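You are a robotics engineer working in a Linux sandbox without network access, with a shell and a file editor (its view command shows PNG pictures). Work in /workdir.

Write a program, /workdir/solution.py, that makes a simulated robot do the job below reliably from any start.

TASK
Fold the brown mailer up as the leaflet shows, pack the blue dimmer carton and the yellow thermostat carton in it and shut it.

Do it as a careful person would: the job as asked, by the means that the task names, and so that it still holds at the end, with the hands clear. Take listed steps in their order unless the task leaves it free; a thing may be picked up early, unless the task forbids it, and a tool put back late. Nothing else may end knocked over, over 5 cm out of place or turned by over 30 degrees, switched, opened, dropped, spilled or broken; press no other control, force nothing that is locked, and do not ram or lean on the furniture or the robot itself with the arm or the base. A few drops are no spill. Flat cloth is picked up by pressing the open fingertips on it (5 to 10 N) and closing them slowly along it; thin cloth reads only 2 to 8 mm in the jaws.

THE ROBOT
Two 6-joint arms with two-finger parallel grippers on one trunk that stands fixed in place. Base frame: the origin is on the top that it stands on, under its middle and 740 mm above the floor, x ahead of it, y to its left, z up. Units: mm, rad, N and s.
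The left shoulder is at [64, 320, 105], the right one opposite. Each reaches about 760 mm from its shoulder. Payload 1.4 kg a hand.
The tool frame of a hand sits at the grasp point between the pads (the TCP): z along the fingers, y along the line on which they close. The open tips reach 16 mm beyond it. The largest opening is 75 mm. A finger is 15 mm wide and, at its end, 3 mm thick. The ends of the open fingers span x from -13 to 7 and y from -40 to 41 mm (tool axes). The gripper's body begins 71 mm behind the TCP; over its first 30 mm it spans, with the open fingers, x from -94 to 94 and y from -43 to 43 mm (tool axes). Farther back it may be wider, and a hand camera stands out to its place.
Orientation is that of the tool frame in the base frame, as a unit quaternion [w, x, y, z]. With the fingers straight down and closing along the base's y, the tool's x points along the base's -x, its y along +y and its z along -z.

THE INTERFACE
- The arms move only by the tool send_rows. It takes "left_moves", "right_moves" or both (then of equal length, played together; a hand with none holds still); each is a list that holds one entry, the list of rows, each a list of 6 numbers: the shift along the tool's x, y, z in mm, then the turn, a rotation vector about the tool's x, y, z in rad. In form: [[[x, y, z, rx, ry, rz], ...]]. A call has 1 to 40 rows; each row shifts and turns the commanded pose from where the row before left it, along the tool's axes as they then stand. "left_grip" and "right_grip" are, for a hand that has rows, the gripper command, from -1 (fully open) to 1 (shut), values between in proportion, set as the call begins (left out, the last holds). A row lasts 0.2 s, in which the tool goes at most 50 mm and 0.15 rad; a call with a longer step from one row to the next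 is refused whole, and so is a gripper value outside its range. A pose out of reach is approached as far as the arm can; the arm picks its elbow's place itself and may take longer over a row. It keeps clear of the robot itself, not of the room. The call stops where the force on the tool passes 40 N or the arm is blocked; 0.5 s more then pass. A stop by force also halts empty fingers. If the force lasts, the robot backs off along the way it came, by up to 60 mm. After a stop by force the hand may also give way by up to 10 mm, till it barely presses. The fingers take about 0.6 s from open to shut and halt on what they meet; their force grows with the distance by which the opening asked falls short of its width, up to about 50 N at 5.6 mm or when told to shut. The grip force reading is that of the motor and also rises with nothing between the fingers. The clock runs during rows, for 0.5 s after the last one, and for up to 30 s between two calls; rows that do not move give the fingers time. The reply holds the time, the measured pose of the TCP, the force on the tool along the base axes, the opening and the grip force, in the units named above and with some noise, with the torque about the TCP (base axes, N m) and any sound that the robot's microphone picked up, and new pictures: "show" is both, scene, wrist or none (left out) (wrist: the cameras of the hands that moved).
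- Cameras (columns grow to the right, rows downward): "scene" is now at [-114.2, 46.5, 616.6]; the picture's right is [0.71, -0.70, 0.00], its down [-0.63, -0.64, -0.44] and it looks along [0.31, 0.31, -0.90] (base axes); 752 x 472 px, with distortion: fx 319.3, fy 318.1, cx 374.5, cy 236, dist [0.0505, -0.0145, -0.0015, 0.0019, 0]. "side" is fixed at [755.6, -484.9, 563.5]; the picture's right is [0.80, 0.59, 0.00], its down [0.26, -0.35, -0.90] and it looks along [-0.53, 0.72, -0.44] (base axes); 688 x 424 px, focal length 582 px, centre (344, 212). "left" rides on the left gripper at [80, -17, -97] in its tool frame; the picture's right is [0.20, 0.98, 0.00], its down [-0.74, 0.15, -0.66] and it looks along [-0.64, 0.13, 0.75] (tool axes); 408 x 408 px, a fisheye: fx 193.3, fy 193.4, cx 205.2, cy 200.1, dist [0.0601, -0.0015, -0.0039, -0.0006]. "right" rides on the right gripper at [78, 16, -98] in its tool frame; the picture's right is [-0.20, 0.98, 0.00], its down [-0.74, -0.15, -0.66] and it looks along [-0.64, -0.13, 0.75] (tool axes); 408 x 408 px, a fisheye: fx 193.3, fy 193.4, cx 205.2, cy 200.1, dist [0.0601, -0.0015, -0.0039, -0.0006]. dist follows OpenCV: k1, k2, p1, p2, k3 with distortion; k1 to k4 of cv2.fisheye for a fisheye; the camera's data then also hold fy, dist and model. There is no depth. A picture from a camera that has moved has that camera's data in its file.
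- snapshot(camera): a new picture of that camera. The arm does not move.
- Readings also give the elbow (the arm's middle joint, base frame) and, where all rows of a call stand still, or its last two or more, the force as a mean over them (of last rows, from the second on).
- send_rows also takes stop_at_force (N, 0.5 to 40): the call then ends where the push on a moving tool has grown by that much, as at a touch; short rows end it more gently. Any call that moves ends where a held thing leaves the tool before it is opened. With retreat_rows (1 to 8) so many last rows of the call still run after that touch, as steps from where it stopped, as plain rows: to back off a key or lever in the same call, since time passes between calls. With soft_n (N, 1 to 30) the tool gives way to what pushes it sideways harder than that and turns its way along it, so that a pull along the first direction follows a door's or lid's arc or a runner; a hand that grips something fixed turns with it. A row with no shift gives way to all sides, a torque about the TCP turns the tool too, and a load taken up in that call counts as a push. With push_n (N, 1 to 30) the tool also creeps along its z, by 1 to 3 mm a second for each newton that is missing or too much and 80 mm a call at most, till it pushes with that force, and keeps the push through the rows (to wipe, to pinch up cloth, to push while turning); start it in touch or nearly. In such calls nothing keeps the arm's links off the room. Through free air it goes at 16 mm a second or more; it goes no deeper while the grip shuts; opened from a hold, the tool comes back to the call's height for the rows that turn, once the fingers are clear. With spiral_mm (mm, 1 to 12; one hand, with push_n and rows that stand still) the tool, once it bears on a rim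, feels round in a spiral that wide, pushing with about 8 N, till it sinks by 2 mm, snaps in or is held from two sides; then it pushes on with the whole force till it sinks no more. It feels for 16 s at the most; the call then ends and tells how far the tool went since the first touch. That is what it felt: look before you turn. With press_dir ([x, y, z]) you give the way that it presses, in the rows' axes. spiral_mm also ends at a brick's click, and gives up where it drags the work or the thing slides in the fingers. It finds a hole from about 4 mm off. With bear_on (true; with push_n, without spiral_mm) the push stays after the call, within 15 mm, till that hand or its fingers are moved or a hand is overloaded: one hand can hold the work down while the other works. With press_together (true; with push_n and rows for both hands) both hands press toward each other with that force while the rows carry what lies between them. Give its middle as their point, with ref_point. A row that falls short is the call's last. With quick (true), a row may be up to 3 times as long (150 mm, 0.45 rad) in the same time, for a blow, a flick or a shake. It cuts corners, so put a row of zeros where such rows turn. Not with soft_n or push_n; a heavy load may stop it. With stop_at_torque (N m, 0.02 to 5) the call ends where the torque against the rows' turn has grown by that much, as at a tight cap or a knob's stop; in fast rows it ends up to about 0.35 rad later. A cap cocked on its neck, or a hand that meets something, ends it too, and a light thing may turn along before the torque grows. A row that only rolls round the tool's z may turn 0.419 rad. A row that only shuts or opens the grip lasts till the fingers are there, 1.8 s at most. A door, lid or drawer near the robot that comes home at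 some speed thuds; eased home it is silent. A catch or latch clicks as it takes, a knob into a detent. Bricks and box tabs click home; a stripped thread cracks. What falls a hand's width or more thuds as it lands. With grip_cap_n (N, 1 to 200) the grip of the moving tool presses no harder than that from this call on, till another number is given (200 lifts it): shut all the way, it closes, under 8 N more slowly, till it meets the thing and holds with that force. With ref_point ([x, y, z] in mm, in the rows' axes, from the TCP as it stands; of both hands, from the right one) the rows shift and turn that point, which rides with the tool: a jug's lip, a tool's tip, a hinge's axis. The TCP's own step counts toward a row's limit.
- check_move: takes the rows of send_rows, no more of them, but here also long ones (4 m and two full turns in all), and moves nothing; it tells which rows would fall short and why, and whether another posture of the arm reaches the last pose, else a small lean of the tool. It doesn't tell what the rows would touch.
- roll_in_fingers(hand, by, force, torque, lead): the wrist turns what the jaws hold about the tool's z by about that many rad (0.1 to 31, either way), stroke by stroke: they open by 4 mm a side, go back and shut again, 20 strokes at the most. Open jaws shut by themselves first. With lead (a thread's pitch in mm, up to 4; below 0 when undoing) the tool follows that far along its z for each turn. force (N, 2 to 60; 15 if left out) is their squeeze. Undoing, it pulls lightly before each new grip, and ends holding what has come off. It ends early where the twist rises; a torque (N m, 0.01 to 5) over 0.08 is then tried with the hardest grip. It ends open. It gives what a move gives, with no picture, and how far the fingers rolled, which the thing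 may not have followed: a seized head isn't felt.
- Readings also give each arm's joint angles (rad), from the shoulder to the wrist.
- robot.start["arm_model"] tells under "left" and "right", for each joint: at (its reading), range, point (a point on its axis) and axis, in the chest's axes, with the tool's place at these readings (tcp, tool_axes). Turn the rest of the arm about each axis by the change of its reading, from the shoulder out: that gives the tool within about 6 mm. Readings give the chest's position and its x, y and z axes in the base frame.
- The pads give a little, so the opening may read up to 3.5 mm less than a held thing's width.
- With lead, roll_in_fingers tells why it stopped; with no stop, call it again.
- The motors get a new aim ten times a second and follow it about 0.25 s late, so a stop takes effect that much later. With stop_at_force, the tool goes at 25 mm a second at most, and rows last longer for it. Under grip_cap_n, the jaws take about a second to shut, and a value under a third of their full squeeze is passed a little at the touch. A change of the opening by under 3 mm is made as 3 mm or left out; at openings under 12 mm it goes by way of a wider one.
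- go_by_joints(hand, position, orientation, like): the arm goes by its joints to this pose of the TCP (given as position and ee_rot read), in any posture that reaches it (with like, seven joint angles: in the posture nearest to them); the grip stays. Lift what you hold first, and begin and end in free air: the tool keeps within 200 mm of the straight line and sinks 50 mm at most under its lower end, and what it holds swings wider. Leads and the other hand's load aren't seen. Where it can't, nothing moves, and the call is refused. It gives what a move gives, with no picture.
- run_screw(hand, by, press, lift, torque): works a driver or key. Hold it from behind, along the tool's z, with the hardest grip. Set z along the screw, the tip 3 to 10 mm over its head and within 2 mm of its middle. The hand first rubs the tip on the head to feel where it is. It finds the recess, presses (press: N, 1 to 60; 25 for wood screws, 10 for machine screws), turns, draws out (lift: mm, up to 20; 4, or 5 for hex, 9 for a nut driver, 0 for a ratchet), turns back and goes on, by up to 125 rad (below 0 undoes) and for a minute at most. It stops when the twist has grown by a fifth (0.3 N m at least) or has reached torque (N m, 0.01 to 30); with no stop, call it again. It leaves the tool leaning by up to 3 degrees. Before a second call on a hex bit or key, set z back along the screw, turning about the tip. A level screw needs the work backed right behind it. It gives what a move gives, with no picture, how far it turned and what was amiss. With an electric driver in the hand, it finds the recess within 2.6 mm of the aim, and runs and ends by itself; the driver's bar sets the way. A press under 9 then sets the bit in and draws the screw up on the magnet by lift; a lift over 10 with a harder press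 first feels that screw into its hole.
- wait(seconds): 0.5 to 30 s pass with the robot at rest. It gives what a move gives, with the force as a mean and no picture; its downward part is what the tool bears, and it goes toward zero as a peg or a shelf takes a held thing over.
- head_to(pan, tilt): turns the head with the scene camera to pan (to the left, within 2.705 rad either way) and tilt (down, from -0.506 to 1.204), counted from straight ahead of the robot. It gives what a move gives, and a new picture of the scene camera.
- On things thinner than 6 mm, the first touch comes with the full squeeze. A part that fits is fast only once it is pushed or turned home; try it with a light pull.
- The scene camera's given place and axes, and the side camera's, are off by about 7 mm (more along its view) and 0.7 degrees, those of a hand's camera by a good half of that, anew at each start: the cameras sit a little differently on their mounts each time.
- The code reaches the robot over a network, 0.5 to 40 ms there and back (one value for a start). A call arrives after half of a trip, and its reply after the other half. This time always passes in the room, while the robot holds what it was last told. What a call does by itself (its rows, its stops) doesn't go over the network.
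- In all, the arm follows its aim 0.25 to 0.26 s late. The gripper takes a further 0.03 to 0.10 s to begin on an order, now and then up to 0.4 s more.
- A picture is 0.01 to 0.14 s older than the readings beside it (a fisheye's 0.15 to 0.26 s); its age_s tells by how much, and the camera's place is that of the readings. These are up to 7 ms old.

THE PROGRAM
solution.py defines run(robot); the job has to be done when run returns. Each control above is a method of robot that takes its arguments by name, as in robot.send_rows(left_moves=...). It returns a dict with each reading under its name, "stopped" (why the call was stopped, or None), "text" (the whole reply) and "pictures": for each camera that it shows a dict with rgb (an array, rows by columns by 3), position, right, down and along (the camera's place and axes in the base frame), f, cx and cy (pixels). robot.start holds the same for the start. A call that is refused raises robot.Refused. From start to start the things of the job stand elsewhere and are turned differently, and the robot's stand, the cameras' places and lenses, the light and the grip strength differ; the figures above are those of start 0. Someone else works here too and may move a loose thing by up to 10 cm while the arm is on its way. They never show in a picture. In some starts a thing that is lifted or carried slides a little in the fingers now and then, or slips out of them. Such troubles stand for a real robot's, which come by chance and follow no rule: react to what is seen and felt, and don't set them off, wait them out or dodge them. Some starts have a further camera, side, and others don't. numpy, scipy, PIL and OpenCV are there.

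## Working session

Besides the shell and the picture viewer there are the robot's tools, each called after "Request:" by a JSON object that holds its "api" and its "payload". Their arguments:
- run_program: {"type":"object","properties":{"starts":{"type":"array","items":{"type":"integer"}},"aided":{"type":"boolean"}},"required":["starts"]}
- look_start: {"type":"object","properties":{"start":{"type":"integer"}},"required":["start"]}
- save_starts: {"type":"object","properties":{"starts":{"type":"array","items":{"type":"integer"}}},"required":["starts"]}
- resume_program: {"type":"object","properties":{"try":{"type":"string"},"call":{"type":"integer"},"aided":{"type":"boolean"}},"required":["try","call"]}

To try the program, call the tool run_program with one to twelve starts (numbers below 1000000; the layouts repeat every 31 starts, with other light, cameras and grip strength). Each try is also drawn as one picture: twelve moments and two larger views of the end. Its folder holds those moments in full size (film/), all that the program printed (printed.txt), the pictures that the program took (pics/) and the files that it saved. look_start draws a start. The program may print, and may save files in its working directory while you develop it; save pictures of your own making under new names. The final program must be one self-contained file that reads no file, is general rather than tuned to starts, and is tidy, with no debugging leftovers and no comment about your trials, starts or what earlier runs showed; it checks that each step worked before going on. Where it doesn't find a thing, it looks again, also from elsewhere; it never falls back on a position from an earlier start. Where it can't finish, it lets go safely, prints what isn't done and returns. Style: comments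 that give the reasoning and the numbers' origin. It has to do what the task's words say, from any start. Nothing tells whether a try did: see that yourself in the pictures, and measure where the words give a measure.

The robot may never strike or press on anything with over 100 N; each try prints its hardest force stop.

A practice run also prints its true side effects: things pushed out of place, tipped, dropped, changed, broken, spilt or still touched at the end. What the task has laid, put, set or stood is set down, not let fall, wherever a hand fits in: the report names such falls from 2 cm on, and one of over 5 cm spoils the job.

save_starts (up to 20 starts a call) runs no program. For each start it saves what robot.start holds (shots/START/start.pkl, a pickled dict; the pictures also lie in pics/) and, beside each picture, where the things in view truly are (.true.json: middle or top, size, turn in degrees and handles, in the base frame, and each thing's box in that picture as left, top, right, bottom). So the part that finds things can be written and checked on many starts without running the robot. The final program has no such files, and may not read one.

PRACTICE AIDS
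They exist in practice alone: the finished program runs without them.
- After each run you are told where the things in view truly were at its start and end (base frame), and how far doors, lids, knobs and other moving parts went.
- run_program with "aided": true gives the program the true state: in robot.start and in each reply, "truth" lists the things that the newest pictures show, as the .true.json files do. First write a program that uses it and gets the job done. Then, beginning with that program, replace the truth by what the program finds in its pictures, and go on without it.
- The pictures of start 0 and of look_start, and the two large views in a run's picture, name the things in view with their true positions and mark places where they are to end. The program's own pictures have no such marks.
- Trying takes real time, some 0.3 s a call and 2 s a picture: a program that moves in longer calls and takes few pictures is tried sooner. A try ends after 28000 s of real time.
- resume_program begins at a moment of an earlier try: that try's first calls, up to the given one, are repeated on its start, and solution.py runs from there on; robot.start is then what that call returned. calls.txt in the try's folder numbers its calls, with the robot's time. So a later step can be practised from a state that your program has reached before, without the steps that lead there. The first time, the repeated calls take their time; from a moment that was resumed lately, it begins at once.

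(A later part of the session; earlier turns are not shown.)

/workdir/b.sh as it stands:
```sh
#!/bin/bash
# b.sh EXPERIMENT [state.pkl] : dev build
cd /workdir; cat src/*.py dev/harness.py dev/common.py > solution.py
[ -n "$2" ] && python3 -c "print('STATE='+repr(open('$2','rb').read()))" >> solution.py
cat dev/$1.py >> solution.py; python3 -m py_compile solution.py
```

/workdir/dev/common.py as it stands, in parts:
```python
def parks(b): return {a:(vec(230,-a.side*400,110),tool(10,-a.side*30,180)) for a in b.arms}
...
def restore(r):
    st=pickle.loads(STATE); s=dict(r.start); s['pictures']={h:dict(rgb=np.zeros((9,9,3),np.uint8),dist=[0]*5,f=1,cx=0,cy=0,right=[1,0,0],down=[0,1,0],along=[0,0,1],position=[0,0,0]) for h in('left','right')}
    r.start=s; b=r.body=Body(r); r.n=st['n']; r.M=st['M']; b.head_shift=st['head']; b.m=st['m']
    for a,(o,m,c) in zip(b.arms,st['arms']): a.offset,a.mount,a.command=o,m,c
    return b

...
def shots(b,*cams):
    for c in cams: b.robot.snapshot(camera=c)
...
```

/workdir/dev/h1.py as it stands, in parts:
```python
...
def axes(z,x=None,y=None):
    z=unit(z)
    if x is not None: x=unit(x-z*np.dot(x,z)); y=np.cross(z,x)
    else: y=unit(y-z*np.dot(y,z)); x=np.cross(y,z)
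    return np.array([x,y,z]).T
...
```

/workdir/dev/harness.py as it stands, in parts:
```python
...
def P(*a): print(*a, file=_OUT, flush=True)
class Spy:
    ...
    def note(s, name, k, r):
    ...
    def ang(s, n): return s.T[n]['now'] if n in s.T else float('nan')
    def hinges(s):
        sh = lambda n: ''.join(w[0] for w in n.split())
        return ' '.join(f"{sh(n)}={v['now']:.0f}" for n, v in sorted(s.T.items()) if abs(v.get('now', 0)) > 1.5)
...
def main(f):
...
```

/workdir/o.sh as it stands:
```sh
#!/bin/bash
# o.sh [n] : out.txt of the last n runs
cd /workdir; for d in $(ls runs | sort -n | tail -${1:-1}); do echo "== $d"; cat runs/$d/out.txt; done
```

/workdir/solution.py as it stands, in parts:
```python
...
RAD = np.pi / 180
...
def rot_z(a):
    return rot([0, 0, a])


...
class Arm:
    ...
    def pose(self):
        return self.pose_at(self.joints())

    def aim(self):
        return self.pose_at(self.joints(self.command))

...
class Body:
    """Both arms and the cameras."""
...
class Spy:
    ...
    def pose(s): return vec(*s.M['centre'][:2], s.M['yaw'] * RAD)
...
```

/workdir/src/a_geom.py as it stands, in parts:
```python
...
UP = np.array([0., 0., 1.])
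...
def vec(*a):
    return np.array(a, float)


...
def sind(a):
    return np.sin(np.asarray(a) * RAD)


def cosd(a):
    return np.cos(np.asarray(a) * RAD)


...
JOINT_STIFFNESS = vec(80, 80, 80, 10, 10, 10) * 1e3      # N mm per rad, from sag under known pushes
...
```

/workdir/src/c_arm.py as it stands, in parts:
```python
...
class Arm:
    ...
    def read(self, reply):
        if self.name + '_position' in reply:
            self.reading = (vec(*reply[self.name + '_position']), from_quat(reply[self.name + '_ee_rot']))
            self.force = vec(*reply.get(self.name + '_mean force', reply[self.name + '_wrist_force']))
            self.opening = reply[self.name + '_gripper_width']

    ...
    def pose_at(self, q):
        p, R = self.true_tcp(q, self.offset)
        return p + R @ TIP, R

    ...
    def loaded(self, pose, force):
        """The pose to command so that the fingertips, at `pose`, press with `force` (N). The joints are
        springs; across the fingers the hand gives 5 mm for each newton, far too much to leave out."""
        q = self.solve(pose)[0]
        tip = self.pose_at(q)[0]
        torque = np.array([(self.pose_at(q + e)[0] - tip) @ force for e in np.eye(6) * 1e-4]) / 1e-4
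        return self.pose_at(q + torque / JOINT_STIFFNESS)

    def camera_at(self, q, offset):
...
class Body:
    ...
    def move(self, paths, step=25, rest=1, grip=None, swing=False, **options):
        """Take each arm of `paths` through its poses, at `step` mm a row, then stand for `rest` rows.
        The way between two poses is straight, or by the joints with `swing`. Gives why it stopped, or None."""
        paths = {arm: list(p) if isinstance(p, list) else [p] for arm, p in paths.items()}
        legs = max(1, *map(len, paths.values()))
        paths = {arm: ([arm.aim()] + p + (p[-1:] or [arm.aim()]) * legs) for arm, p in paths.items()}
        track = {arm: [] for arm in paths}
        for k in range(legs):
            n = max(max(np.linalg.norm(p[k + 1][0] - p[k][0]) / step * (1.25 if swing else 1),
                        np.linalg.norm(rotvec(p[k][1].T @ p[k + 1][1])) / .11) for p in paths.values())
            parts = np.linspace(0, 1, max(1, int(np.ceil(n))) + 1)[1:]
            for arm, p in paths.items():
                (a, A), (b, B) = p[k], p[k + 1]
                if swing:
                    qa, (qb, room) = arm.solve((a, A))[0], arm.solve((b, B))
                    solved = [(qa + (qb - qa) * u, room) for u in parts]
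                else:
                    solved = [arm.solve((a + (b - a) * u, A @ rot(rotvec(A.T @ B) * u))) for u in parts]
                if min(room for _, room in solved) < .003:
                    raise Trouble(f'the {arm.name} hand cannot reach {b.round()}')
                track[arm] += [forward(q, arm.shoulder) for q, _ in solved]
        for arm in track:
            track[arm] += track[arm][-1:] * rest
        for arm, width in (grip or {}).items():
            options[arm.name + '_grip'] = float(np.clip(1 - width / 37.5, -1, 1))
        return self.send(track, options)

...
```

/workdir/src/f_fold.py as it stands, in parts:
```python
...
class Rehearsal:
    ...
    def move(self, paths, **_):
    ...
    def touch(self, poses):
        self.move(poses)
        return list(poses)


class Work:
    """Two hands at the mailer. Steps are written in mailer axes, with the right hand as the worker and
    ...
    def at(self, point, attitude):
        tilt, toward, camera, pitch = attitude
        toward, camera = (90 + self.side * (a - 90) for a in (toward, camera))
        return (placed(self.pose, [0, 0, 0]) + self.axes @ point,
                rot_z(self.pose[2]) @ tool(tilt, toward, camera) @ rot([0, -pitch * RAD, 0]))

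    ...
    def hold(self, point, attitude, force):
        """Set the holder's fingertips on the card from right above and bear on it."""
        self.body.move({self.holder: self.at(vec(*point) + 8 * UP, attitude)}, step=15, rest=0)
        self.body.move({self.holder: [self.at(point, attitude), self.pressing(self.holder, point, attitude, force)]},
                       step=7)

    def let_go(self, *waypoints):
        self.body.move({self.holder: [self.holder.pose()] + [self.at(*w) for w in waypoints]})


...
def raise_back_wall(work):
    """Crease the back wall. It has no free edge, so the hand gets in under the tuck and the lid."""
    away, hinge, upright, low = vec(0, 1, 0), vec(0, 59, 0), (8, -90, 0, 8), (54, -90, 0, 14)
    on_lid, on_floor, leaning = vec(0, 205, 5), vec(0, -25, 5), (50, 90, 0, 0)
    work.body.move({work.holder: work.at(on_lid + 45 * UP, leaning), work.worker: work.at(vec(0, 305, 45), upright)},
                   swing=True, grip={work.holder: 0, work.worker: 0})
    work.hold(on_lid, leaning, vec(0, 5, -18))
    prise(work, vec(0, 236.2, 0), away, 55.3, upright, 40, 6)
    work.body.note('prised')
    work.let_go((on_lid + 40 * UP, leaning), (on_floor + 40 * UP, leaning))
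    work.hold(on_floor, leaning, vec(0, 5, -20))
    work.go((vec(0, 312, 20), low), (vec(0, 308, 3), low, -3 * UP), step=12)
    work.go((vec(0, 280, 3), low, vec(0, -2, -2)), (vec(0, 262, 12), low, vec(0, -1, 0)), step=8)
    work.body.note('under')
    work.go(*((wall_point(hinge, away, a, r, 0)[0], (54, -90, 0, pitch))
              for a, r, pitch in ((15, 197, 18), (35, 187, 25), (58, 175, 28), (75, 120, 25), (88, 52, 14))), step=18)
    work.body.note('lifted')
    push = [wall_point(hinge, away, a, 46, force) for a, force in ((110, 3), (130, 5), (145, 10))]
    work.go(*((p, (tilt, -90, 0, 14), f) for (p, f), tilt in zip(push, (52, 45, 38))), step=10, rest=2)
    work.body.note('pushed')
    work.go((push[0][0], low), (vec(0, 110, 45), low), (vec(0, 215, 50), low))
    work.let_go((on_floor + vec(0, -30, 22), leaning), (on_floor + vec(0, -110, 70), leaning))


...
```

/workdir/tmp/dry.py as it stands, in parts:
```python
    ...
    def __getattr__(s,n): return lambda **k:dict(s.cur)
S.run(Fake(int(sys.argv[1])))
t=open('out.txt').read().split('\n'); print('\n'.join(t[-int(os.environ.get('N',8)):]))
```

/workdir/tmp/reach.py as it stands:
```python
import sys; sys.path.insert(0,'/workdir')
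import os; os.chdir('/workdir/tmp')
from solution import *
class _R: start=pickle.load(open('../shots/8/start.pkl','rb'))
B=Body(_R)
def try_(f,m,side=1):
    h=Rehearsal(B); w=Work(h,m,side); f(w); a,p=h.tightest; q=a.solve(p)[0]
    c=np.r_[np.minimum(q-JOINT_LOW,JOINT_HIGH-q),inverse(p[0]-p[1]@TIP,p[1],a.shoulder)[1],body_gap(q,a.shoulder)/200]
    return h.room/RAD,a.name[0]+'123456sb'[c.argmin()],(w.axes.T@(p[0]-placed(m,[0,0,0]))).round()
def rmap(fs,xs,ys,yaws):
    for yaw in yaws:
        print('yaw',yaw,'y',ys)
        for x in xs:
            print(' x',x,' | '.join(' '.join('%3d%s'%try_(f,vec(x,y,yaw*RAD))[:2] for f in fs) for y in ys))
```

```bash
cd /workdir && cat > tmp/lg.py <<'E'
# lg.py RUN [a b] : replies in a run's log
import sys,glob,pickle,os,numpy as np
run=sys.argv[1]
run=sorted(glob.glob('/workdir/runs/*'),key=lambda d:int(os.path.basename(d).split('_')[0]))[-1] if run=='L' else glob.glob('/workdir/runs/%03d_*'%int(run))[0]
log=pickle.load(open(run+'/log.pkl','rb')); a,b=map(int,sys.argv[2:4]); np.set_printoptions(precision=1,suppress=True,linewidth=200)
for e in log:
    if a<=e['n']<=b and e['name'] not in('snapshot',):
        r=e['reply']; s=f"{e['n']} {e['name']} t={r.get('t')}"
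        for h in('left','right'):
            if h+'_position' in r: s+=f" | {h[0]} {r[h+'_position']} cmd {e['cmd'][h][0][0] if e['cmd'] else ''} F{r[h+'_wrist_force']} q{np.round(np.array(r[h+'_joint angles'])[[0,1,3,4,5,6]]*57.3).astype(int)} w{r[h+'_gripper_width']}"
        print(s,r.get('stopped') or '')
E
python3 tmp/lg.py L 51 57; python3 dev/sheet.py L film 0 5 330 1600
```

```text
52 send_rows t=119.4 | l [321.2, -167.7, 49.0] cmd [ 323.9 -170.    47.6] F[-0.7, 1.4, -0.3] q[51 32 96 10 73 74] w0.0 | r [341.0, -293.4, 64.5] cmd [ 342.7 -291.9   64.6] F[-1.7, -0.8, 0.1] q[ -2   7 110  57  81 -14] w0.0 
53 send_rows t=120.5 | l [322.7, -169.9, 15.3] cmd [ 324.1 -170.1   10.6] F[0.4, 0.0, 2.4] q[51 36 99  3 73 74] w0.0 | r [341.1, -293.3, 64.5] cmd [ 342.7 -291.9   64.6] F[-1.5, -0.7, -1.1] q[ -2   7 110  57  81 -14] w0.0 
54 send_rows t=126.3 | l [322.3, -172.3, 7.3] cmd [ 281.9  -95.4 -104.1] F[0.2, -0.3, -1.7] q[ 51  38 100  -1  71  75] w0.0 | r [341.1, -293.7, 64.7] cmd [ 342.7 -291.9   64.6] F[0.3, 0.0, 0.7] q[ -2   7 110  57  81 -14] w0.0 stopped in row 24 (left hand): the arm was blocked; the commanded pose is now the measured one
55 send_rows t=127.7 | l [322.0, -168.0, 1.9] cmd [ 322.3 -172.3    7.3] F[-0.5, 0.2, 0.4] q[ 51  38 100   0  72  75] w0.0 | r [340.8, -293.9, 31.0] cmd [ 342.8 -292.4   28.6] F[0.7, -0.9, 1.4] q[ -2   9 116  49  81 -14] w0.0 
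56 send_rows t=129.4 | l [321.9, -168.0, 1.8] cmd [ 322.3 -172.3    7.3] F[-0.4, 0.4, 0.1] q[ 51  38 100   0  72  75] w0.0 | r [340.9, -294.0, 16.6] cmd [ 342.7 -292.4   10.6] F[-1.0, 0.6, 5.1] q[ -2  10 118  45  81 -14] w0.0 
57 send_rows t=132.1 | l [321.9, -167.9, 1.8] cmd [ 322.3 -172.3    7.3] F[0.4, 0.3, -0.3] q[ 51  38 100   0  72  75] w0.0 | r [330.0, -266.0, 16.9] cmd [ 316.  -251.9   13.9] F[3.3, -4.4, 2.9] q[  1  10 119  47  76 -11] w0.0 
6
```

View /workdir/tmp/s.png

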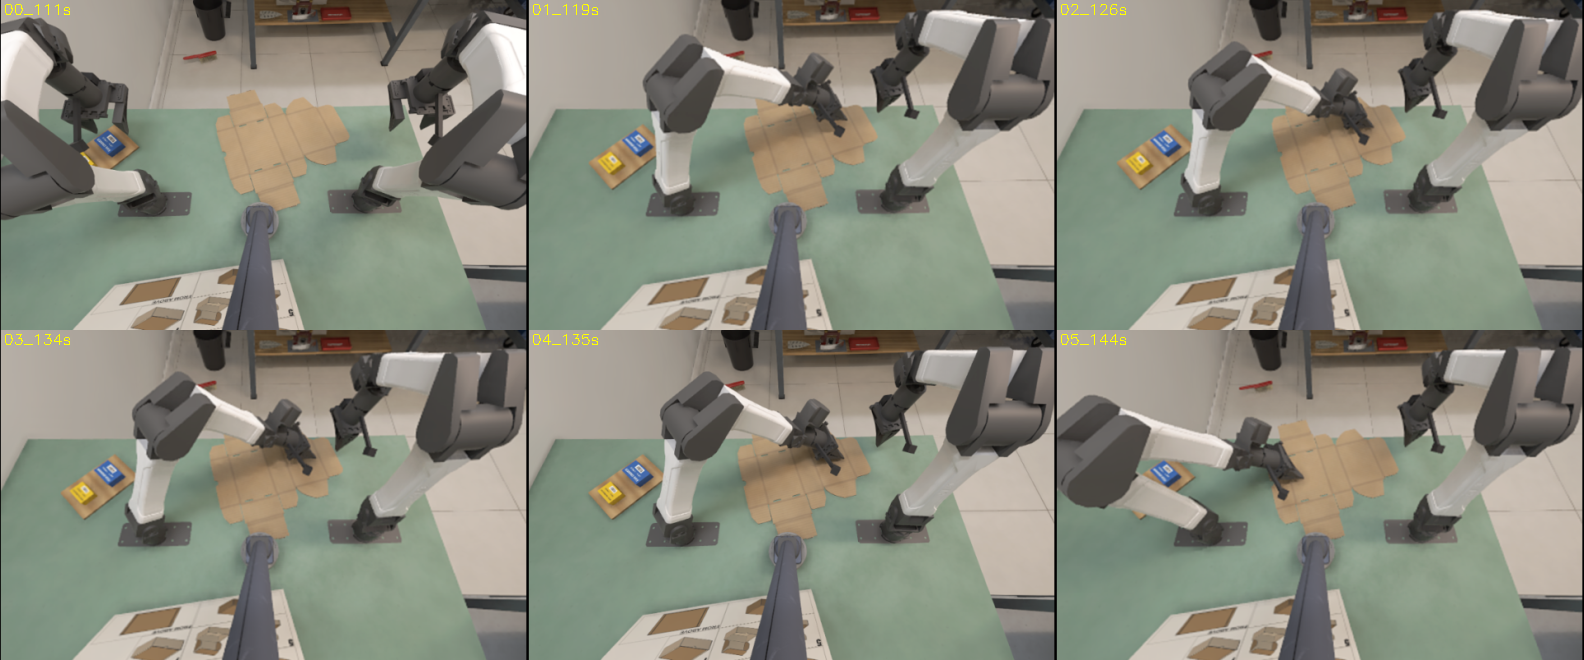

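```bash
cd /workdir && python3 tmp/lg.py L 62 68; python3 tmp/lg.py 30 52 57 | cut -c1-150; python3 - <<'E'
import pickle
log=pickle.load(open('/workdir/runs/032_start8/log.pkl','rb'))
print([e for e in log if e['n']==66][0]['reply']['text'])
E
cat runs/032_start8/calls.txt | sed -n 60,70p | cut -c1-300; ls runs/032_start8/film; cat runs/032_start8/printed.txt
```

```text
62 send_rows t=138.7 | l [251.8, 48.7, 48.2] cmd [252.6  45.1  46.4] F[1.8, -1.6, -0.8] q[ 32  -6 143   9  62  58] w0.0 | r [341.6, -301.1, 42.2] cmd [ 345.1 -300.2   41.6] F[-1.9, 0.9, 0.0] q[ -3   9 113  52  81 -15] w0.0 
63 send_rows t=139.8 | l [249.4, 51.1, 16.4] cmd [252.8  45.   14.4] F[-0.4, -1.1, 2.4] q[ 32  -1 147   1  62  58] w0.0 | r [341.6, -301.1, 42.2] cmd [ 345.1 -300.2   41.6] F[-1.6, 0.8, 0.3] q[ -3   9 113  52  81 -15] w0.0 
64 send_rows t=143.7 | l [246.5, 61.8, -2.6] cmd [212.7  95.  -54.7] F[0.7, 5.4, 20.0] q[ 31   1 149  -1  64  57] w0.0 | r [341.7, -301.2, 42.3] cmd [ 345.1 -300.2   41.6] F[-1.6, 0.6, 0.1] q[ -3   9 113  52  81 -15] w0.0 
65 send_rows t=146.6 | l [246.5, 61.9, -2.2] cmd [212.7  95.  -54.7] F[-0.4, 1.4, 16.0] q[ 31   1 149  -1  64  57] w0.0 | r [344.2, -312.4, 11.2] cmd [ 344.  -312.1    0.4] F[3.1, -3.5, 3.8] q[-23  36 100  71  43 -43] w0.0 
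66 send_rows t=148.3 | l [249.4, 54.6, 6.4] cmd [212.7  95.  -54.7] F[-1.0, 0.1, 0.3] q[ 31   0 149  -3  62  58] w0.0 | r [339.0, -294.4, 15.9] cmd [ 327.1 -259.9   21.8] F[-0.9, -0.6, 0.8] q[-21  32 105  67  41 -39] w0.0 stopped in row 6 (right hand): the force on the tool passed its limit at 40 N (the readings are from after the stop); the commanded pose is now the measured one
52 send_rows t=117.0 | l [251.9, 45.7, 48.7] cmd [252.6  45.1  46.9] F[1.0, 0.4, 0.4] q[ 31  -6 145   5  58  59] w0.0 | r [335.1, -274.2, 65.4] cmd [ 
53 send_rows t=118.1 | l [251.9, 45.7, 48.6] cmd [252.6  45.1  46.9] F[0.2, 1.1, 1.3] q[ 31  -6 145   5  58  59] w0.0 | r [335.9, -274.3, 33.6] cmd [ 
54 send_rows t=119.8 | l [251.9, 45.7, 48.6] cmd [252.6  45.1  46.9] F[0.2, 1.2, 1.7] q[ 31  -6 145   5  58  59] w0.0 | r [336.4, -274.2, 21.6] cmd [ 
55 send_rows t=121.3 | l [251.5, 45.3, 8.5] cmd [252.8  45.    6.9] F[0.3, 1.4, 2.3] q[ 31   3 149  -8  58  59] w0.0 | r [336.4, -274.2, 21.6] cmd [ 3
56 send_rows t=125.3 | l [248.4, 55.7, -5.2] cmd [199.5 110.4 -66.4] F[-2.0, 5.3, 24.6] q[ 31   3 150  -5  61  58] w0.0 | r [336.1, -274.5, 21.5] cmd 
57 send_rows t=127.8 | l [248.4, 55.7, -5.2] cmd [199.5 110.4 -66.4] F[-1.6, 5.1, 23.1] q[ 31   3 150  -5  61  58] w0.0 | r [331.8, -265.1, 21.9] cmd 
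t: 148.3
left_position: [249.4, 54.6, 6.4]
left_ee_rot: [0.033, -0.149, 0.92, -0.361]
left_wrist_force: [-1.0, 0.1, 0.3]
left_moment: [-0.13, -0.05, 0.0]
left_gripper_width: 0.0
left_gripper_force: 45.0
left_joint angles: [0.546, 0.003, 0.0, 2.602, -0.044, 1.08, 1.018]
left_elbow: [78.2, 288.9, 369.1]
right_position: [339.0, -294.4, 15.9]
right_ee_rot: [0.039, -0.048, 0.893, 0.446]
right_wrist_force: [-0.9, -0.6, 0.8]
right_moment: [0.11, 0.11, -0.1]
right_gripper_width: 0.0
right_gripper_force: 0.1
right_joint angles: [-0.375, 0.567, 0.0, 1.831, 1.164, 0.716, -0.675]
right_elbow: [211.0, -359.0, 328.2]
right joints allow a turn about the tool's z of: [2.793, -1.396]
chest position: [-0.2, 0.1, 105.1]
chest axes: [[1.0, 0.0, 0.0], [0.0, 1.0, 0.0], [0.0, 0.0, 1.0]]
head pan, tilt: [0.0, 1.148]
stops so far: 2, the hardest at 40 N
stopped in row 6 (right hand): the force on the tool passed its limit at 40 N (the readings are from after the stop); the commanded pose is now the measured one
60 135.3 s snapshot
61 135.3 s snapshot
62 138.7 s send_rows
63 139.8 s send_rows
64 143.7 s send_rows
65 146.6 s send_rows
66 148.3 s send_rows
67 148.3 s snapshot
68 148.3 s snapshot
69 153.3 s send_rows
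70 153.3 s snapshot
00_111s.png
01_119s.png
02_126s.png
03_134s.png
04_135s.png
05_144s.png
06_144s.png
07_148s.png
08_153s.png
09_156s.png
10_161s.png
11_161s.png
```

```bash
cd /workdir && python3 - <<'E'
import re
s=open('src/c_arm.py').read()
s=s.replace("""        return self.pose_at(q + torque / JOINT_STIFFNESS)
""","""        bend = torque / JOINT_STIFFNESS
        # An arm that stays much over 100 mm behind its command counts as blocked.
        return self.pose_at(q + bend * min(1, 85 / (np.linalg.norm(self.pose_at(q + bend)[0] - tip) + 1e-9)))
""")
s=s.replace("""                for arm in track:
                    arm.command = arm.reading
""","""                for arm in self.arms if reply['stopped'] else track:      # a stop unloads both arms
                    arm.command = arm.reading
""")
open('src/c_arm.py','w').write(s)
s=open('src/f_fold.py').read()
s=s.replace("""    on_lid, on_floor, leaning = vec(0, 205, 5), vec(0, -25, 5), (50, 90, 0, 0)
    work.body.move({work.holder: work.at(on_lid + 45 * UP, leaning),""","""    on_lid, on_floor, steep, leaning = vec(0, 200, 4), vec(0, -25, 5), (25, 90, 0, 0), (50, 90, 0, 0)
    work.body.move({work.holder: work.at(on_lid + 45 * UP, steep),""")
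s=s.replace("work.hold(on_lid, leaning, vec(0, 5, -18))","work.hold(on_lid, steep, vec(0, 4, -15))")
s=s.replace("work.let_go((on_lid + 40 * UP, leaning), (on_floor + 40 * UP, leaning))","work.let_go((on_lid + 40 * UP, steep), (on_floor + 40 * UP, leaning))")
open('src/f_fold.py','w').write(s)
E
./b.sh x8 runs/025_start8/state51.pkl; cd tmp; python3 -c "
from reach import *
rmap([raise_back_wall],(220,250,280,310),(-100,-50,0,50),(195,))"
```

```text
yaw 195 y (-100, -50, 0, 50)
 x 220 -15ls |   3rb |   6rb |  -3lb
 x 250 -23ls |   0ls |   9l4 |   0lb
 x 280 -31ls |  -8ls |   9l4 |   5lb
 x 310 -39ls | -17ls |   3ls |   9l4
```

Request:
{"api": "resume_program", "payload": {"try": "025_start8", "call": 51, "aided": true}}

```text
start 8: the program ran to its end; ended at 160 s after 27 calls; force stops 0; side effects: none; picture: runs/033_start8/film.png
truly, at the start (base frame, mm): brown mailer middle [219.0, 135.0, 2.0], turned 94.0 degrees; blue dimmer carton middle [252.0, 468.0, 19.0], turned 48.0 degrees; brown mailer inside top [215.0, 135.0, 3.0], turned 94.0 degrees; yellow thermostat carton middle [185.0, 528.0, 17.0], turned 48.0 degrees; order board middle [220.0, 497.0, 4.0], turned 48.0 degrees; brown mailer left inner wall middle [233.0, -59.0, 2.0], turned to 0.0 degrees (shut 90.0, open 0.0); brown mailer left wall top middle [230.0, -25.0, 2.0], turned to 0.0 degrees (shut 90.0, open 0.0); brown mailer left front ear middle [316.0, 25.0, 2.0], turned to -0.0 degrees (shut 90.0, open 0.0); brown mailer left outer wall middle [228.0, 10.0, 2.0], turned to -0.0 degrees (shut 90.0, open 0.0); brown mailer right inner wall middle [205.0, 328.0, 2.0], turned to 0.0 degrees (shut 90.0, open 0.0); brown mailer right wall top middle [207.0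, 294.0, 2.0], turned to 0.0 degrees (shut 90.0, open 0.0); brown mailer left back ear middle [138.0, 12.0, 2.0], turned to 0.0 degrees (shut 90.0, open 0.0); brown mailer right back ear middle [122.0, 244.0, 2.0], turned to 0.0 degrees (shut 90.0, open 0.0); brown mailer right outer wall middle [210.0, 259.0, 2.0], turned to -0.0 degrees (shut 90.0, open 0.0)
truly, at the end (base frame, mm): brown mailer middle [254.0, 1.0, 2.0], turned -162.0 degrees; blue dimmer carton middle [252.0, 468.0, 19.0], turned 48.0 degrees; brown mailer inside top [255.0, -3.0, 3.0], turned -162.0 degrees; yellow thermostat carton middle [185.0, 528.0, 17.0], turned 48.0 degrees; brown mailer tuck flap middle [335.0, -251.0, 2.0], turned to -0.2 degrees (shut 90.0, open 0.0); brown mailer lid middle [309.0, -170.0, 2.0], turned to -0.0 degrees (shut 90.0, open 0.0); brown mailer front wall middle [226.0, 87.0, 2.0], turned to 0.2 degrees (shut 90.0, open 0.0); brown mailer right lid wing middle [209.0, -203.0, 2.0], turned to 0.2 degrees (shut 90.0, open 0.0); brown mailer left lid wing middle [409.0, -138.0, 2.0], turned to 0.0 degrees (shut 90.0, open 0.0); brown mailer back wall middle [282.0, -85.0, 2.0], turned to 0.1 degrees (shut 90.0, open 0.0); brown mailer left front ear middle [337.0, 122.0, 2.0], turned to 0.3 degrees (shut 90.0, open 0.0); brown mailer right front ear middle [116.0, 50.0, 2.0], turned to 0.2 degrees (shut 90.0, open 0.0); brown mailer right back ear middle [171.0, -120.0, 2.0], turned to 0.3 degrees (shut 90.0, open 0.0); brown mailer left back ear middle [392.0, -48.0, 2.0], turned to 0.2 degrees (shut 90.0, open 0.0); brown mailer left outer wall middle [372.0, 40.0, 2.0], turned to 0.0 degrees (shut 90.0, open 0.0); brown mailer right outer wall middle [135.0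, -37.0, 2.0], turned to 0.2 degrees (shut 90.0, open 0.0)
truly, parts that move: brown mailer left inner wall turns from 90 (shut) to 0 (open) degrees: 0 at the start, 0 to 0 on the way, 0 at the end; brown mailer left wall top turns from 90 (shut) to 0 (open) degrees: 0 at the start, 0 to 0.4 on the way, 0.3 at the end; brown mailer left front ear turns from 90 (shut) to 0 (open) degrees: -0 at the start, -0 to 0.3 on the way, 0.3 at the end; brown mailer left outer wall turns from 90 (shut) to 0 (open) degrees: -0 at the start, -0 to -0 on the way, 0 at the end; brown mailer right inner wall turns from 90 (shut) to 0 (open) degrees: 0 at the start, 0 to 0 on the way, 0 at the end; brown mailer right wall top turns from 90 (shut) to 0 (open) degrees: 0 at the start, 0 to 0 on the way, -0 at the end; brown mailer left back ear turns from 90 (shut) to 0 (open) degrees: 0 at the start, 0 to 0.2 on the way, 0.2 at the end; brown mailer right back ear turns from 90 (shut) to 0 (open) degrees: 0 at the start, 0 to 0.3 on the way, 0.3 at the end
```

```bash
cd /workdir && ./o.sh
```

```text
== 033_start8
61 prised: r [ -2.7 310.4  25.9] e[ 1.3 -0.5 -0.1] F[ 2.1 -1.2 -0.2] w0 | M[253.0, -1.0] -163.0 t0 
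68 under: r [ -5.  289.9   5.8] e[-8.3 31.9 -8. ] F[ 0.3 12.   4. ] w0 | M[254.0, 1.0] -162.0 t0 
71 lifted: r [ 0.5 64.6 51.7] e[ 1.   1.7 -1.7] F[ 3.7 -1.1  1.2] w0 | M[254.0, 1.0] -162.0 t0 
74 pushed: r [17.6 24.1 12.7] e[ 1.4  1.3 -0.4] F[ 3.1  1.7 -0.3] w0 | M[254.0, 1.0] -162.0 t0 
78 done: r [  0.8 213.8  49.5] e[-0.8 -0.3 -0.5] F[ 1.1 -1.9  0.4] w0 | M[254.0, 1.0] -162.0 t0 
STATE 78
calls 78 t 159.7 cpu 0
```

```bash
cd /workdir && cat > tmp/lg.py <<'E'
# lg.py RUN a b [hands] : fingertip (mailer axes, truth pose), error to command, force
import sys,glob,pickle,os
sys.path.insert(0,'/workdir'); os.chdir('/workdir/tmp')
from solution import *
run=sys.argv[1]
run=sorted(glob.glob('/workdir/runs/*'),key=lambda d:int(os.path.basename(d).split('_')[0]))[-1] if run=='L' else glob.glob('/workdir/runs/%03d_*'%int(run))[0]
log=pickle.load(open(run+'/log.pkl','rb')); a,b=map(int,sys.argv[2:4]); hands=sys.argv[4] if len(sys.argv)>4 else 'lr'
class _R: start=pickle.load(open('../shots/8/start.pkl','rb'))
B=Body(_R); Ms=[(e['n'],t) for e in log for t in e['reply'].get('truth') or [] if t['name']=='brown mailer']
for e in log:
    if a<=e['n']<=b and e['name'] not in('snapshot',) and e['cmd']:
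        r=e['reply']; s=f"{e['n']} {e['name'][:4]} t={r.get('t')}"; M=min(Ms,key=lambda m:abs(m[0]-e['n']-.6))[1]; W=rot_z(M['yaw']*RAD).T; c=vec(*M['centre'][:2],0)
        for arm in B.arms:
            if arm.name[0] in hands and arm.name+'_position' in r:
                arm.read(r); arm.command,arm.offset,_=e['cmd'][arm.name]; p=arm.pose()[0]
                s+=f" | {arm.name[0]} {W@(p-c)} e{W@(p-arm.aim()[0])} F{W@arm.force} w{arm.opening:.0f} oz{arm.offset[8]:.1f}"
        print(s,(r.get('stopped') or '')[:70])
E
python3 tmp/lg.py L 52 66; python3 tmp/lg.py 30 53 62 r
```

```text
52 send t=119.2 | l [ -1.7 195.7  51.2] e[ 1.6 -2.7  2.2] F[ 0.8 -3.1 -1.2] w0 oz0.0 | r [ -1.7 304.5  44.6] e[ 2.1  1.1 -0.4] F[0.7 0.5 0.4] w0 oz-4.5 
53 send t=120.3 | l [ -1.2 198.1  17. ] e[ 2.2 -0.3  5. ] F[-2.4  5.2  2.5] w0 oz0.0 | r [ -1.7 304.5  44.6] e[ 2.1  1.1 -0.4] F[ 0.7  0.4 -0.9] w0 oz-4.5 
54 send t=123.8 | l [ -1.4 194.6   0.8] e[-0.7 36.  70.5] F[ 1.8 -6.8 13.5] w0 oz0.0 | r [ -1.8 304.6  44.6] e[ 2.   1.1 -0.4] F[ 0.8 -0.2  0.5] w0 oz-4.5 
55 send t=125.2 | l [ -1.4 194.7   0.8] e[-0.6 36.1 70.5] F[ 1.1 -6.5 14.5] w0 oz0.0 | r [ -3.6 305.8  11.1] e[0.2 1.9 2.1] F[-1.7  0.2  1. ] w0 oz-4.5 
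56 send t=126.9 | l [ -1.4 194.7   0.8] e[-0.6 36.1 70.5] F[ 1.2 -5.8 13.8] w0 oz0.0 | r [ -4.6 305.4  -3. ] e[-0.8  1.4  6. ] F[-1.1  1.   6.3] w0 oz-4.5 
57 send t=129.6 | l [ -1.7 193.8   0.8] e[-0.6 36.1 70.5] F[-0.3 -6.  13.7] w0 oz0.0 | r [ -3.7 292.    1.3] e[-14.4  37.7   2.2] F[0.7 8.7 3.6] w0 oz-0.6 
58 send t=131.3 | l [ -1.7 193.8   0.8] e[-0.6 36.1 70.5] F[-0.3 -6.7 14.4] w0 oz0.0 | r [  4.  262.1  30.7] e[-0.2  4.5 -3.8] F[-1.2 -0.2 -1.2] w0 oz-0.6 
59 send t=132.8 | l [ -1.7 193.8   0.8] e[-0.6 36.1 70.5] F[-0.1 -5.6 13.1] w0 oz0.0 | r [ -2.7 310.4  25.9] e[ 1.3 -0.5 -0.1] F[ 2.1 -1.2 -0.2] w0 oz-0.6 
62 send t=136.8 | l [ -1.1 -27.1  45. ] e[ 1.7  0.5 -0. ] F[ 3.4  0.  -0.3] w0 oz0.0 | r [ -2.9 310.6  26. ] e[ 1.2 -0.4 -0. ] F[ 2.  -1.1 -0.9] w0 oz-0.6 
63 send t=137.9 | l [ -0.9 -27.4  15.1] e[1.9 0.1 2.1] F[-0.4  0.2  2.1] w0 oz0.0 | r [ -2.9 310.6  26. ] e[ 1.2 -0.4 -0. ] F[ 1.4 -2.3 -0.4] w0 oz-0.6 
64 send t=141.6 | l [ -1.4 -35.7  -4.3] e[-17.3  45.2  54.1] F[ 1.4 -4.  16.8] w0 oz0.0 | r [ -3.  310.6  26.1] e[ 1.1 -0.3  0.1] F[ 1.9 -1.5 -0.9] w0 oz-0.6 
65 send t=144.5 | l [ -0.4 -33.8  -4. ] e[-16.6  45.7  54.5] F[-0.4 -4.4 15.9] w0 oz0.0 | r [  0.6 312.8   2.7] e[-2.5 -0.3 10.7] F[-1.3  1.7  5.3] w0 oz-0.6 
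66 send t=146.8 | l [ -0.6 -33.6  -3.8] e[-16.8  45.9  54.6] F[ 1.  -4.  15.5] w0 oz0.0 | r [ -5.  289.9   5.8] e[-8.3 31.9 -8. ] F[ 0.3 12.   4. ] w0 oz-0.6 
53 send t=118.1 | r [ -4.9 283.7  14. ] e[-0.3  1.3  1.2] F[0.2 0.4 2.5] w36 oz-4.5 
54 send t=119.8 | r [ -5.4 283.7   2. ] e[-0.8  1.3  7.2] F[0.5 1.2 7.6] w36 oz-4.5 
55 send t=121.3 | r [ -5.  281.5   4.8] e[-0.8  1.3  7.2] F[0.1 1.6 6.4] w36 oz-1.7 
56 send t=125.3 | r [ -4.6 281.8   4.7] e[-8.   1.1  6.6] F[0.2 0.3 3.5] w36 oz-1.7 
57 send t=127.8 | r [ -3.1 271.6   5.1] e[-19.1  39.6   2.7] F[-0.2 10.5  3.3] w37 oz-1.7 
58 send t=131.5 | r [  4.5 189.1 136.6] e[-1.2  2.3 -2.3] F[ 0.1 -0.4 -0.5] w36 oz-1.7 
61 send t=135.9 | r [ -5.1 295.7  20.9] e[-0.8 -0.2 -0.7] F[ 1.5 -1.5 -0.2] w36 oz-1.7 
```

```bash
cd /workdir && cat > dev/x9.py <<'E'
def ex(r):
    b=restore(r); L,R=b.arms; w=Work(b,b.m,1); away=vec(0,1,0); hinge=vec(0,236.2,0); length=55.3
    steep=(25,90,0,0); on=vec(0,170,4)
    b.move({L:w.at(on+45*UP,steep)},swing=True,grip={L:0}); w.hold(on,steep,vec(0,5,-22))
    for wd,t,pi,f,st in [(wd,t,pi,f,10) for wd in (30,0) for t,pi in ((2,0),(12,0),(12,12)) for f in (6,11)]+[(30,25,0,11,10),(30,12,0,11,3),(30,-8,0,11,10)]:
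        att=(t,-90,0,pi)
        def fing(p):
            p,T=w.at(p+.5*UP,att); return p+T[:,1]*np.sign(T[:,1]@w.axes@-away)*(wd/2+1.5 if wd else -3),T
        def edge(a,f,down=0):
            ray=away*cosd(a)+UP*sind(a); return R.loaded(fing(hinge+ray*length),w.axes@(-ray*f-UP*down))
        bef=hinge+away*(length+12)
        b.move({R:fing(bef+25*UP)},swing=True,grip={R:wd}); z=R.offset[8]; b.touch({R:fing(bef)}); z=R.offset[8]-z
        b.move({R:[R.loaded(fing(bef),-4*UP),edge(0,f,4)]},step=8); s=f'w{wd} t{t} p{pi} f{f} s{st} dz{z:.1f} F{(w.axes.T@R.force).round()} z{R.pose()[0][2]:.1f}:'
        for a in (6,14):
            b.move({R:edge(a,f)},step=st); shots(b,'right'); s+=f" a{r.ang('tuck flap'):.1f} z{R.pose()[0][2]:.1f} F{(w.axes.T@R.force).round()}"
        P(s)
        b.move({R:[edge(3,1),fing(bef+15*UP)]},step=15)
    b.note('end')
run=main(ex)
E
./b.sh x9 runs/025_start8/state51.pkl; N=3 python3 tmp/dry.py 8 253 0 197
```

```text
205 end: l [  61.9 -167.2  -62.4] e[  61.3 -289.9    6.1] F[ 0.2 -0.4  0.6] w0 r [-167.   210.4   -3. ] e[-163.4  -75.2  -16.2] F[-0.1  0.2  0.2] w30 | M[253.0, 0.0] 197.0 t0 
calls 205 t 0.0 cpu 0
```

Request:
{"api": "resume_program", "payload": {"try": "025_start8", "call": 51, "aided": true}}

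```text
start 8: the program ran to its end; ended at 275 s after 139 calls; force stops 0; side effects: spares box lid is still touched; picture: runs/034_start8/film.png
truly, at the start (base frame, mm): brown mailer middle [219.0, 135.0, 2.0], turned 94.0 degrees; blue dimmer carton middle [252.0, 468.0, 19.0], turned 48.0 degrees; brown mailer inside top [215.0, 135.0, 3.0], turned 94.0 degrees; yellow thermostat carton middle [185.0, 528.0, 17.0], turned 48.0 degrees; order board middle [220.0, 497.0, 4.0], turned 48.0 degrees; brown mailer left inner wall middle [233.0, -59.0, 2.0], turned to 0.0 degrees (shut 90.0, open 0.0); brown mailer left wall top middle [230.0, -25.0, 2.0], turned to 0.0 degrees (shut 90.0, open 0.0); brown mailer left front ear middle [316.0, 25.0, 2.0], turned to -0.0 degrees (shut 90.0, open 0.0); brown mailer left outer wall middle [228.0, 10.0, 2.0], turned to -0.0 degrees (shut 90.0, open 0.0); brown mailer right inner wall middle [205.0, 328.0, 2.0], turned to 0.0 degrees (shut 90.0, open 0.0); brown mailer right wall top middle [207.0, 294.0, 2.0], turned to 0.0 degrees (shut 90.0, open 0.0); brown mailer left back ear middle [138.0, 12.0, 2.0], turned to 0.0 degrees (shut 90.0, open 0.0); brown mailer right back ear middle [122.0, 244.0, 2.0], turned to 0.0 degrees (shut 90.0, open 0.0); brown mailer right outer wall middle [210.0, 259.0, 2.0], turned to -0.0 degrees (shut 90.0, open 0.0)
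truly, at the end (base frame, mm): brown mailer middle [253.0, 0.0, 2.0], turned -163.0 degrees; blue dimmer carton middle [252.0, 468.0, 19.0], turned 48.0 degrees; brown mailer inside top [255.0, -4.0, 3.0], turned -163.0 degrees; yellow thermostat carton middle [185.0, 528.0, 17.0], turned 48.0 degrees; brown mailer lid middle [307.0, -172.0, 2.0], turned to 0.0 degrees (shut 90.0, open 0.0); brown mailer tuck flap middle [332.0, -253.0, 2.0], turned to 0.0 degrees (shut 90.0, open 0.0); brown mailer back wall middle [280.0, -87.0, 2.0], turned to -0.0 degrees (shut 90.0, open 0.0); brown mailer left lid wing middle [407.0, -141.0, 2.0], turned to 0.2 degrees (shut 90.0, open 0.0); brown mailer right lid wing middle [206.0, -204.0, 2.0], turned to 0.2 degrees (shut 90.0, open 0.0); brown mailer left back ear middle [391.0, -51.0, 2.0], turned to 0.2 degrees (shut 90.0, open 0.0); brown mailer right back ear middle [169.0, -120.0, 2.0], turned to 0.3 degrees (shut 90.0, open 0.0); brown mailer left outer wall middle [373.0, 37.0, 2.0], turned to -0.0 degrees (shut 90.0, open 0.0); brown mailer right outer wall middle [134.0, -37.0, 2.0], turned to 0.0 degrees (shut 90.0, open 0.0); brown mailer left wall top middle [406.0, 47.0, 2.0], turned to 0.3 degrees (shut 90.0, open 0.0); brown mailer right wall top middle [101.0, -48.0, 2.0], turned to -0.0 degrees (shut 90.0, open 0.0); brown mailer front wall middle [227.0, 86.0, 2.0], turned to 0.0 degrees (shut 90.0, open 0.0)
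truly, parts that move: brown mailer left inner wall turns from 90 (shut) to 0 (open) degrees: 0 at the start, 0 to 0 on the way, 0 at the end; brown mailer left wall top turns from 90 (shut) to 0 (open) degrees: 0 at the start, 0 to 0.4 on the way, 0.3 at the end; brown mailer left front ear turns from 90 (shut) to 0 (open) degrees: -0 at the start, -0 to 0.3 on the way, 0.3 at the end; brown mailer left outer wall turns from 90 (shut) to 0 (open) degrees: -0 at the start, -0 to -0 on the way, -0 at the end; brown mailer right inner wall turns from 90 (shut) to 0 (open) degrees: 0 at the start, 0 to 0 on the way, 0 at the end; brown mailer right wall top turns from 90 (shut) to 0 (open) degrees: 0 at the start, 0 to 0 on the way, -0 at the end; brown mailer left back ear turns from 90 (shut) to 0 (open) degrees: 0 at the start, 0 to 0.2 on the way, 0.2 at the end; brown mailer right back ear turns from 90 (shut) to 0 (open) degrees: 0 at the start, 0 to 0.3 on the way, 0.3 at the end
```

```bash
cd /workdir && ./o.sh
```

```text
== 034_start8
w30 t2 p0 f6 s10 dz2.8 F[-2.  8.  4.] z1.0: a1.0 z2.3 F[ 1.  7. -0.] a1.0 z9.5 F[-0.  1. -1.]
w30 t2 p0 f11 s10 dz0.5 F[-1. 13.  4.] z1.7: a1.3 z3.0 F[ 2. 13. -2.] a5.5 z7.2 F[-1. 11. -1.]
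w30 t12 p0 f6 s10 dz1.1 F[-2.  8.  5.] z4.3: a1.4 z5.8 F[-2.  7. -1.] a5.4 z9.7 F[-0.  6. -3.]
w30 t12 p0 f11 s10 dz0.2 F[-1. 11.  5.] z4.9: a0.9 z5.4 F[ 1. 12. -2.] a4.8 z9.4 F[ 0. 11. -2.]
w30 t12 p12 f6 s10 dz-1.4 F[-1.  8.  3.] z4.3: a1.0 z5.2 F[ 2.  8. -5.] a6.8 z10.8 F[ 0.  6. -2.]
w30 t12 p12 f11 s10 dz0.0 F[ 2. 11.  5.] z4.4: a1.6 z6.1 F[ 0. 11. -1.] a6.1 z10.2 F[-0. 10. -2.]
w0 t2 p0 f6 s10 dz1.4 F[-2.  8.  4.] z1.0: a2.2 z2.7 F[ 1.  6. -2.] a8.0 z8.2 F[-8.  9. -1.]
w0 t2 p0 f11 s10 dz0.1 F[-1. 12.  3.] z0.8: a2.2 z3.5 F[-6. 13.  1.] a4.6 z5.7 F[ 1. 11. -3.]
w0 t12 p0 f6 s10 dz-0.7 F[-1.  8.  4.] z0.5: a0.9 z1.5 F[-0.  6. -1.] a5.6 z6.2 F[ 1.  6. -2.]
w0 t12 p0 f11 s10 dz-0.0 F[-1. 15.  6.] z0.7: a0.6 z1.4 F[ 1. 12. -2.] a5.0 z5.9 F[-1. 10. -2.]
w0 t12 p12 f6 s10 dz-1.2 F[-2.  8.  5.] z0.5: a0.9 z1.3 F[-0.  6. -1.] a7.9 z8.0 F[ 2.  6. -2.]
w0 t12 p12 f11 s10 dz-0.2 F[ 0. 12.  4.] z0.5: a0.9 z1.5 F[ 0. 11. -2.] a6.1 z6.6 F[ 1. 10. -2.]
w30 t25 p0 f11 s10 dz1.4 F[-2. 13.  4.] z8.5: a1.1 z9.6 F[ 1. 11. -2.] a4.1 z12.0 F[ 1. 10. -2.]
w30 t12 p0 f11 s3 dz0.7 F[-0. 12.  4.] z5.3: a1.1 z5.8 F[ 0. 11. -2.] a4.8 z9.5 F[ 0. 10. -2.]
w30 t-8 p0 f11 s10 dz-7.0 F[1. 3. 4.] z-3.4: a0.0 z-1.0 F[-6.  1. -1.] a0.0 z3.6 F[-4.  1. -1.]
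190 end: l [ -1.6 163.1   0.1] e[-2.1 40.4 68.5] F[ 0.3 -4.1 15.3] w0 r [ -5.6 285.8  10.8] e[-2.   0.2 -2.4] F[-2.7 -0.9  0.1] w30 | M[253.0, 0.0] -163.0 t0 
calls 190 t 274.6 cpu 1
```

```bash
cd /workdir && cat > dev/x9.py <<'E'
def ex(r):
    b=restore(r); L,R=b.arms; w=Work(b,b.m,1)
    def trial(A,name,hinge,away,length,att,f,T,angles,wd=0,curl=0):
        def fing(p):
            p,T=w.at(p+.5*UP,att); return p+T[:,1]*np.sign(T[:,1]@w.axes@-away)*(wd/2+1.5 if wd else -3),T
        def edge(a,f,T):
            ray=away*cosd(a)+UP*sind(a); n=UP*cosd(a)-away*sind(a); return A.loaded(fing(hinge+ray*(length-curl*a*a/900)),w.axes@(-ray*f+n*T))
        bef=hinge+away*(length+12)
        b.move({A:fing(bef+35*UP)},swing=True,grip={A:wd}); z=A.offset[8]; b.touch({A:fing(bef)}); z=A.offset[8]-z
        b.move({A:[A.loaded(fing(bef),-4*UP),edge(0,f,-4)]},step=8); s=f'{name} f{f} dz{z:.1f} F{(w.axes.T@A.force).round()} z{A.pose()[0][2]:.1f}:'
        for a in angles:
            b.move({A:edge(a,f,T)},step=10); shots(b,'scene'); s+=f"\n   {a}: {r.hinges()} z{A.pose()[0][2]:.1f} F{(w.axes.T@A.force).round()}"
        b.move({A:[edge(a-8,0,0),fing(bef+25*UP+8*away)]},step=15);  shots(b,'scene'); P(s,'\n   rest',r.hinges(),r.M['centre'],r.M['yaw'])
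    steep=(25,90,0,0); on=vec(0,92,4)
    b.move({L:w.at(on+45*UP,steep)},swing=True,grip={L:0}); w.hold(on,steep,vec(0,4,-20))
    trial(R,'lid',vec(0,122,0),vec(0,1,0),169.5,(8,-90,0,8),6,2,(4,12,20,28,36),curl=2)
    w.let_go((on+50*UP,steep)); b.move(parks(b),swing=True)
    w.holder,w.worker=R,L; on=vec(0,10,4); att=(20,200,-30,0)
    b.move({R:w.at(on+75*UP,att)},swing=True,grip={R:0}); w.hold(on,att,vec(0,-4,-26))
    trial(L,'front',vec(0,-59,0)+vec(-35,0,0),vec(0,-1,0),62.3,(8,90,0,5),12,4,(6,15,24,33,42))
    w.let_go((on+70*UP,att)); b.move(parks(b),swing=True)
    b.note('end')
run=main(ex)
E
./b.sh x9 runs/025_start8/state51.pkl; sed -i 's/^S.run(Fake/F=Fake(int(sys.argv[1]))\nif hasattr(S,"STATE"):\n    st=pickle.loads(S.STATE)\n    for h,(o,m,c) in zip(("left","right"),st["arms"]):\n        q=Rot.from_matrix(c[1]).as_quat()\n        for d in (F.cur,F.start): d[h+"_position"]=list(c[0]); d[h+"_ee_rot"]=[q[3],*q[:3]]\nS.run(F)\n#S.run(Fake/' tmp/dry.py;  N=3 python3 tmp/dry.py 8 253 0 197
```

```text
96 end: l [ -95.  -389.2  110. ] e[ 0. -0.  0.] F[ 0.2 -0.4  0.6] w0 r [138.9 375.8 110. ] e[-0.  0.  0.] F[-0.1  0.2  0.2] w0 | M[253.0, 0.0] 197.0 t0 
calls 96 t 0.0 cpu 0
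```

Request:
{"api": "resume_program", "payload": {"try": "025_start8", "call": 51, "aided": true}}

```text
start 8: the program ran to its end; ended at 181 s after 43 calls; force stops 0; side effects: none; picture: runs/035_start8/film.png
truly, at the start (base frame, mm): brown mailer middle [219.0, 135.0, 2.0], turned 94.0 degrees; blue dimmer carton middle [252.0, 468.0, 19.0], turned 48.0 degrees; brown mailer inside top [215.0, 135.0, 3.0], turned 94.0 degrees; yellow thermostat carton middle [185.0, 528.0, 17.0], turned 48.0 degrees; order board middle [220.0, 497.0, 4.0], turned 48.0 degrees; brown mailer left inner wall middle [233.0, -59.0, 2.0], turned to 0.0 degrees (shut 90.0, open 0.0); brown mailer left wall top middle [230.0, -25.0, 2.0], turned to 0.0 degrees (shut 90.0, open 0.0); brown mailer left front ear middle [316.0, 25.0, 2.0], turned to -0.0 degrees (shut 90.0, open 0.0); brown mailer left outer wall middle [228.0, 10.0, 2.0], turned to -0.0 degrees (shut 90.0, open 0.0); brown mailer right inner wall middle [205.0, 328.0, 2.0], turned to 0.0 degrees (shut 90.0, open 0.0); brown mailer right wall top middle [207.0, 294.0, 2.0], turned to 0.0 degrees (shut 90.0, open 0.0); brown mailer left back ear middle [138.0, 12.0, 2.0], turned to 0.0 degrees (shut 90.0, open 0.0); brown mailer right back ear middle [122.0, 244.0, 2.0], turned to 0.0 degrees (shut 90.0, open 0.0); brown mailer right outer wall middle [210.0, 259.0, 2.0], turned to -0.0 degrees (shut 90.0, open 0.0)
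truly, at the end (base frame, mm): brown mailer middle [254.0, -1.0, 2.0], turned -163.0 degrees; blue dimmer carton middle [252.0, 468.0, 19.0], turned 48.0 degrees; brown mailer inside top [255.0, -5.0, 3.0], turned -163.0 degrees; yellow thermostat carton middle [185.0, 528.0, 17.0], turned 48.0 degrees; order board middle [220.0, 497.0, 4.0], turned 48.0 degrees; brown mailer tuck flap middle [331.0, -253.0, 20.0], turned to 0.2 degrees (shut 90.0, open 0.0); brown mailer right lid wing middle [206.0, -204.0, 9.0], turned to 0.2 degrees (shut 90.0, open 0.0); brown mailer lid middle [306.0, -172.0, 9.0], turned to 7.4 degrees (shut 90.0, open 0.0); brown mailer right back ear middle [169.0, -120.0, 2.0], turned to 0.3 degrees (shut 90.0, open 0.0); brown mailer left front ear middle [338.0, 118.0, 4.0], turned to 0.3 degrees (shut 90.0, open 0.0); brown mailer front wall middle [227.0, 85.0, 4.0], turned to 4.4 degrees (shut 90.0, open 0.0); brown mailer left lid wing middle [407.0, -142.0, 9.0], turned to 0.0 degrees (shut 90.0, open 0.0); brown mailer back wall middle [280.0, -88.0, 2.0], turned to -0.0 degrees (shut 90.0, open 0.0); brown mailer right front ear middle [116.0, 50.0, 4.0], turned to 0.2 degrees (shut 90.0, open 0.0); brown mailer right outer wall middle [134.0, -38.0, 2.0], turned to 0.2 degrees (shut 90.0, open 0.0); brown mailer right wall top middle [101.0, -48.0, 2.0], turned to -0.0 degrees (shut 90.0, open 0.0)
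truly, parts that move: brown mailer left inner wall turns from 90 (shut) to 0 (open) degrees: 0 at the start, 0 to 0 on the way, -0 at the end; brown mailer left wall top turns from 90 (shut) to 0 (open) degrees: 0 at the start, 0 to 0.4 on the way, 0.3 at the end; brown mailer left front ear turns from 90 (shut) to 0 (open) degrees: -0 at the start, -0 to 0.3 on the way, 0.3 at the end; brown mailer left outer wall turns from 90 (shut) to 0 (open) degrees: -0 at the start, -0 to -0 on the way, 0 at the end; brown mailer right inner wall turns from 90 (shut) to 0 (open) degrees: 0 at the start, 0 to 0 on the way, 0 at the end; brown mailer right wall top turns from 90 (shut) to 0 (open) degrees: 0 at the start, 0 to 0 on the way, -0 at the end; brown mailer left back ear turns from 90 (shut) to 0 (open) degrees: 0 at the start, 0 to 0.2 on the way, 0.2 at the end; brown mailer right back ear turns from 90 (shut) to 0 (open) degrees: 0 at the start, 0 to 0.3 on the way, 0.3 at the end
```

```bash
cd /workdir && ./o.sh
```

```text
== 035_start8
lid f6 dz2.9 F[-1.  8.  4.] z0.3:
   4: l=3 z11.0 F[ 1.  6. -3.]
   12: l=10 tf=4 z33.6 F[ 1.  7. -1.]
   20: l=16 tf=6 z55.5 F[1. 8. 0.]
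   28: l=24 tf=7 z76.2 F[0. 7. 1.]
   36: l=32 tf=7 z96.2 F[1. 8. 1.] 
   rest l=7 [253.0, -1.0, 2.0] -163.0
front f12 dz3.1 F[ -1. -14.   4.] z2.4:
   6: fw=5 l=7 z8.4 F[  0. -11.  -2.]
   15: fw=12 l=7 z15.6 F[ -1. -12.  -3.]
   24: fw=20 l=7 z23.7 F[  1. -13.  -1.]
   33: fw=4 l=7 z53.5 F[-1. -0.  1.]
   42: fw=4 l=7 z60.1 F[ 1. -2. -0.] 
   rest fw=4 l=7 [254.0, -1.0, 2.0] -163.0
94 end: l [ -92.9 -390.5  107.4] e[ 1.4 -0.  -2.6] F[ 0.8  0.9 -0.6] w0 r [137.3 376.3 109.7] e[-2.3  1.7 -0.3] F[-1.2 -0.3  0.7] w0 | M[254.0, -1.0] -163.0 t0 fw=4 l=7
calls 94 t 181.3 cpu 0
```

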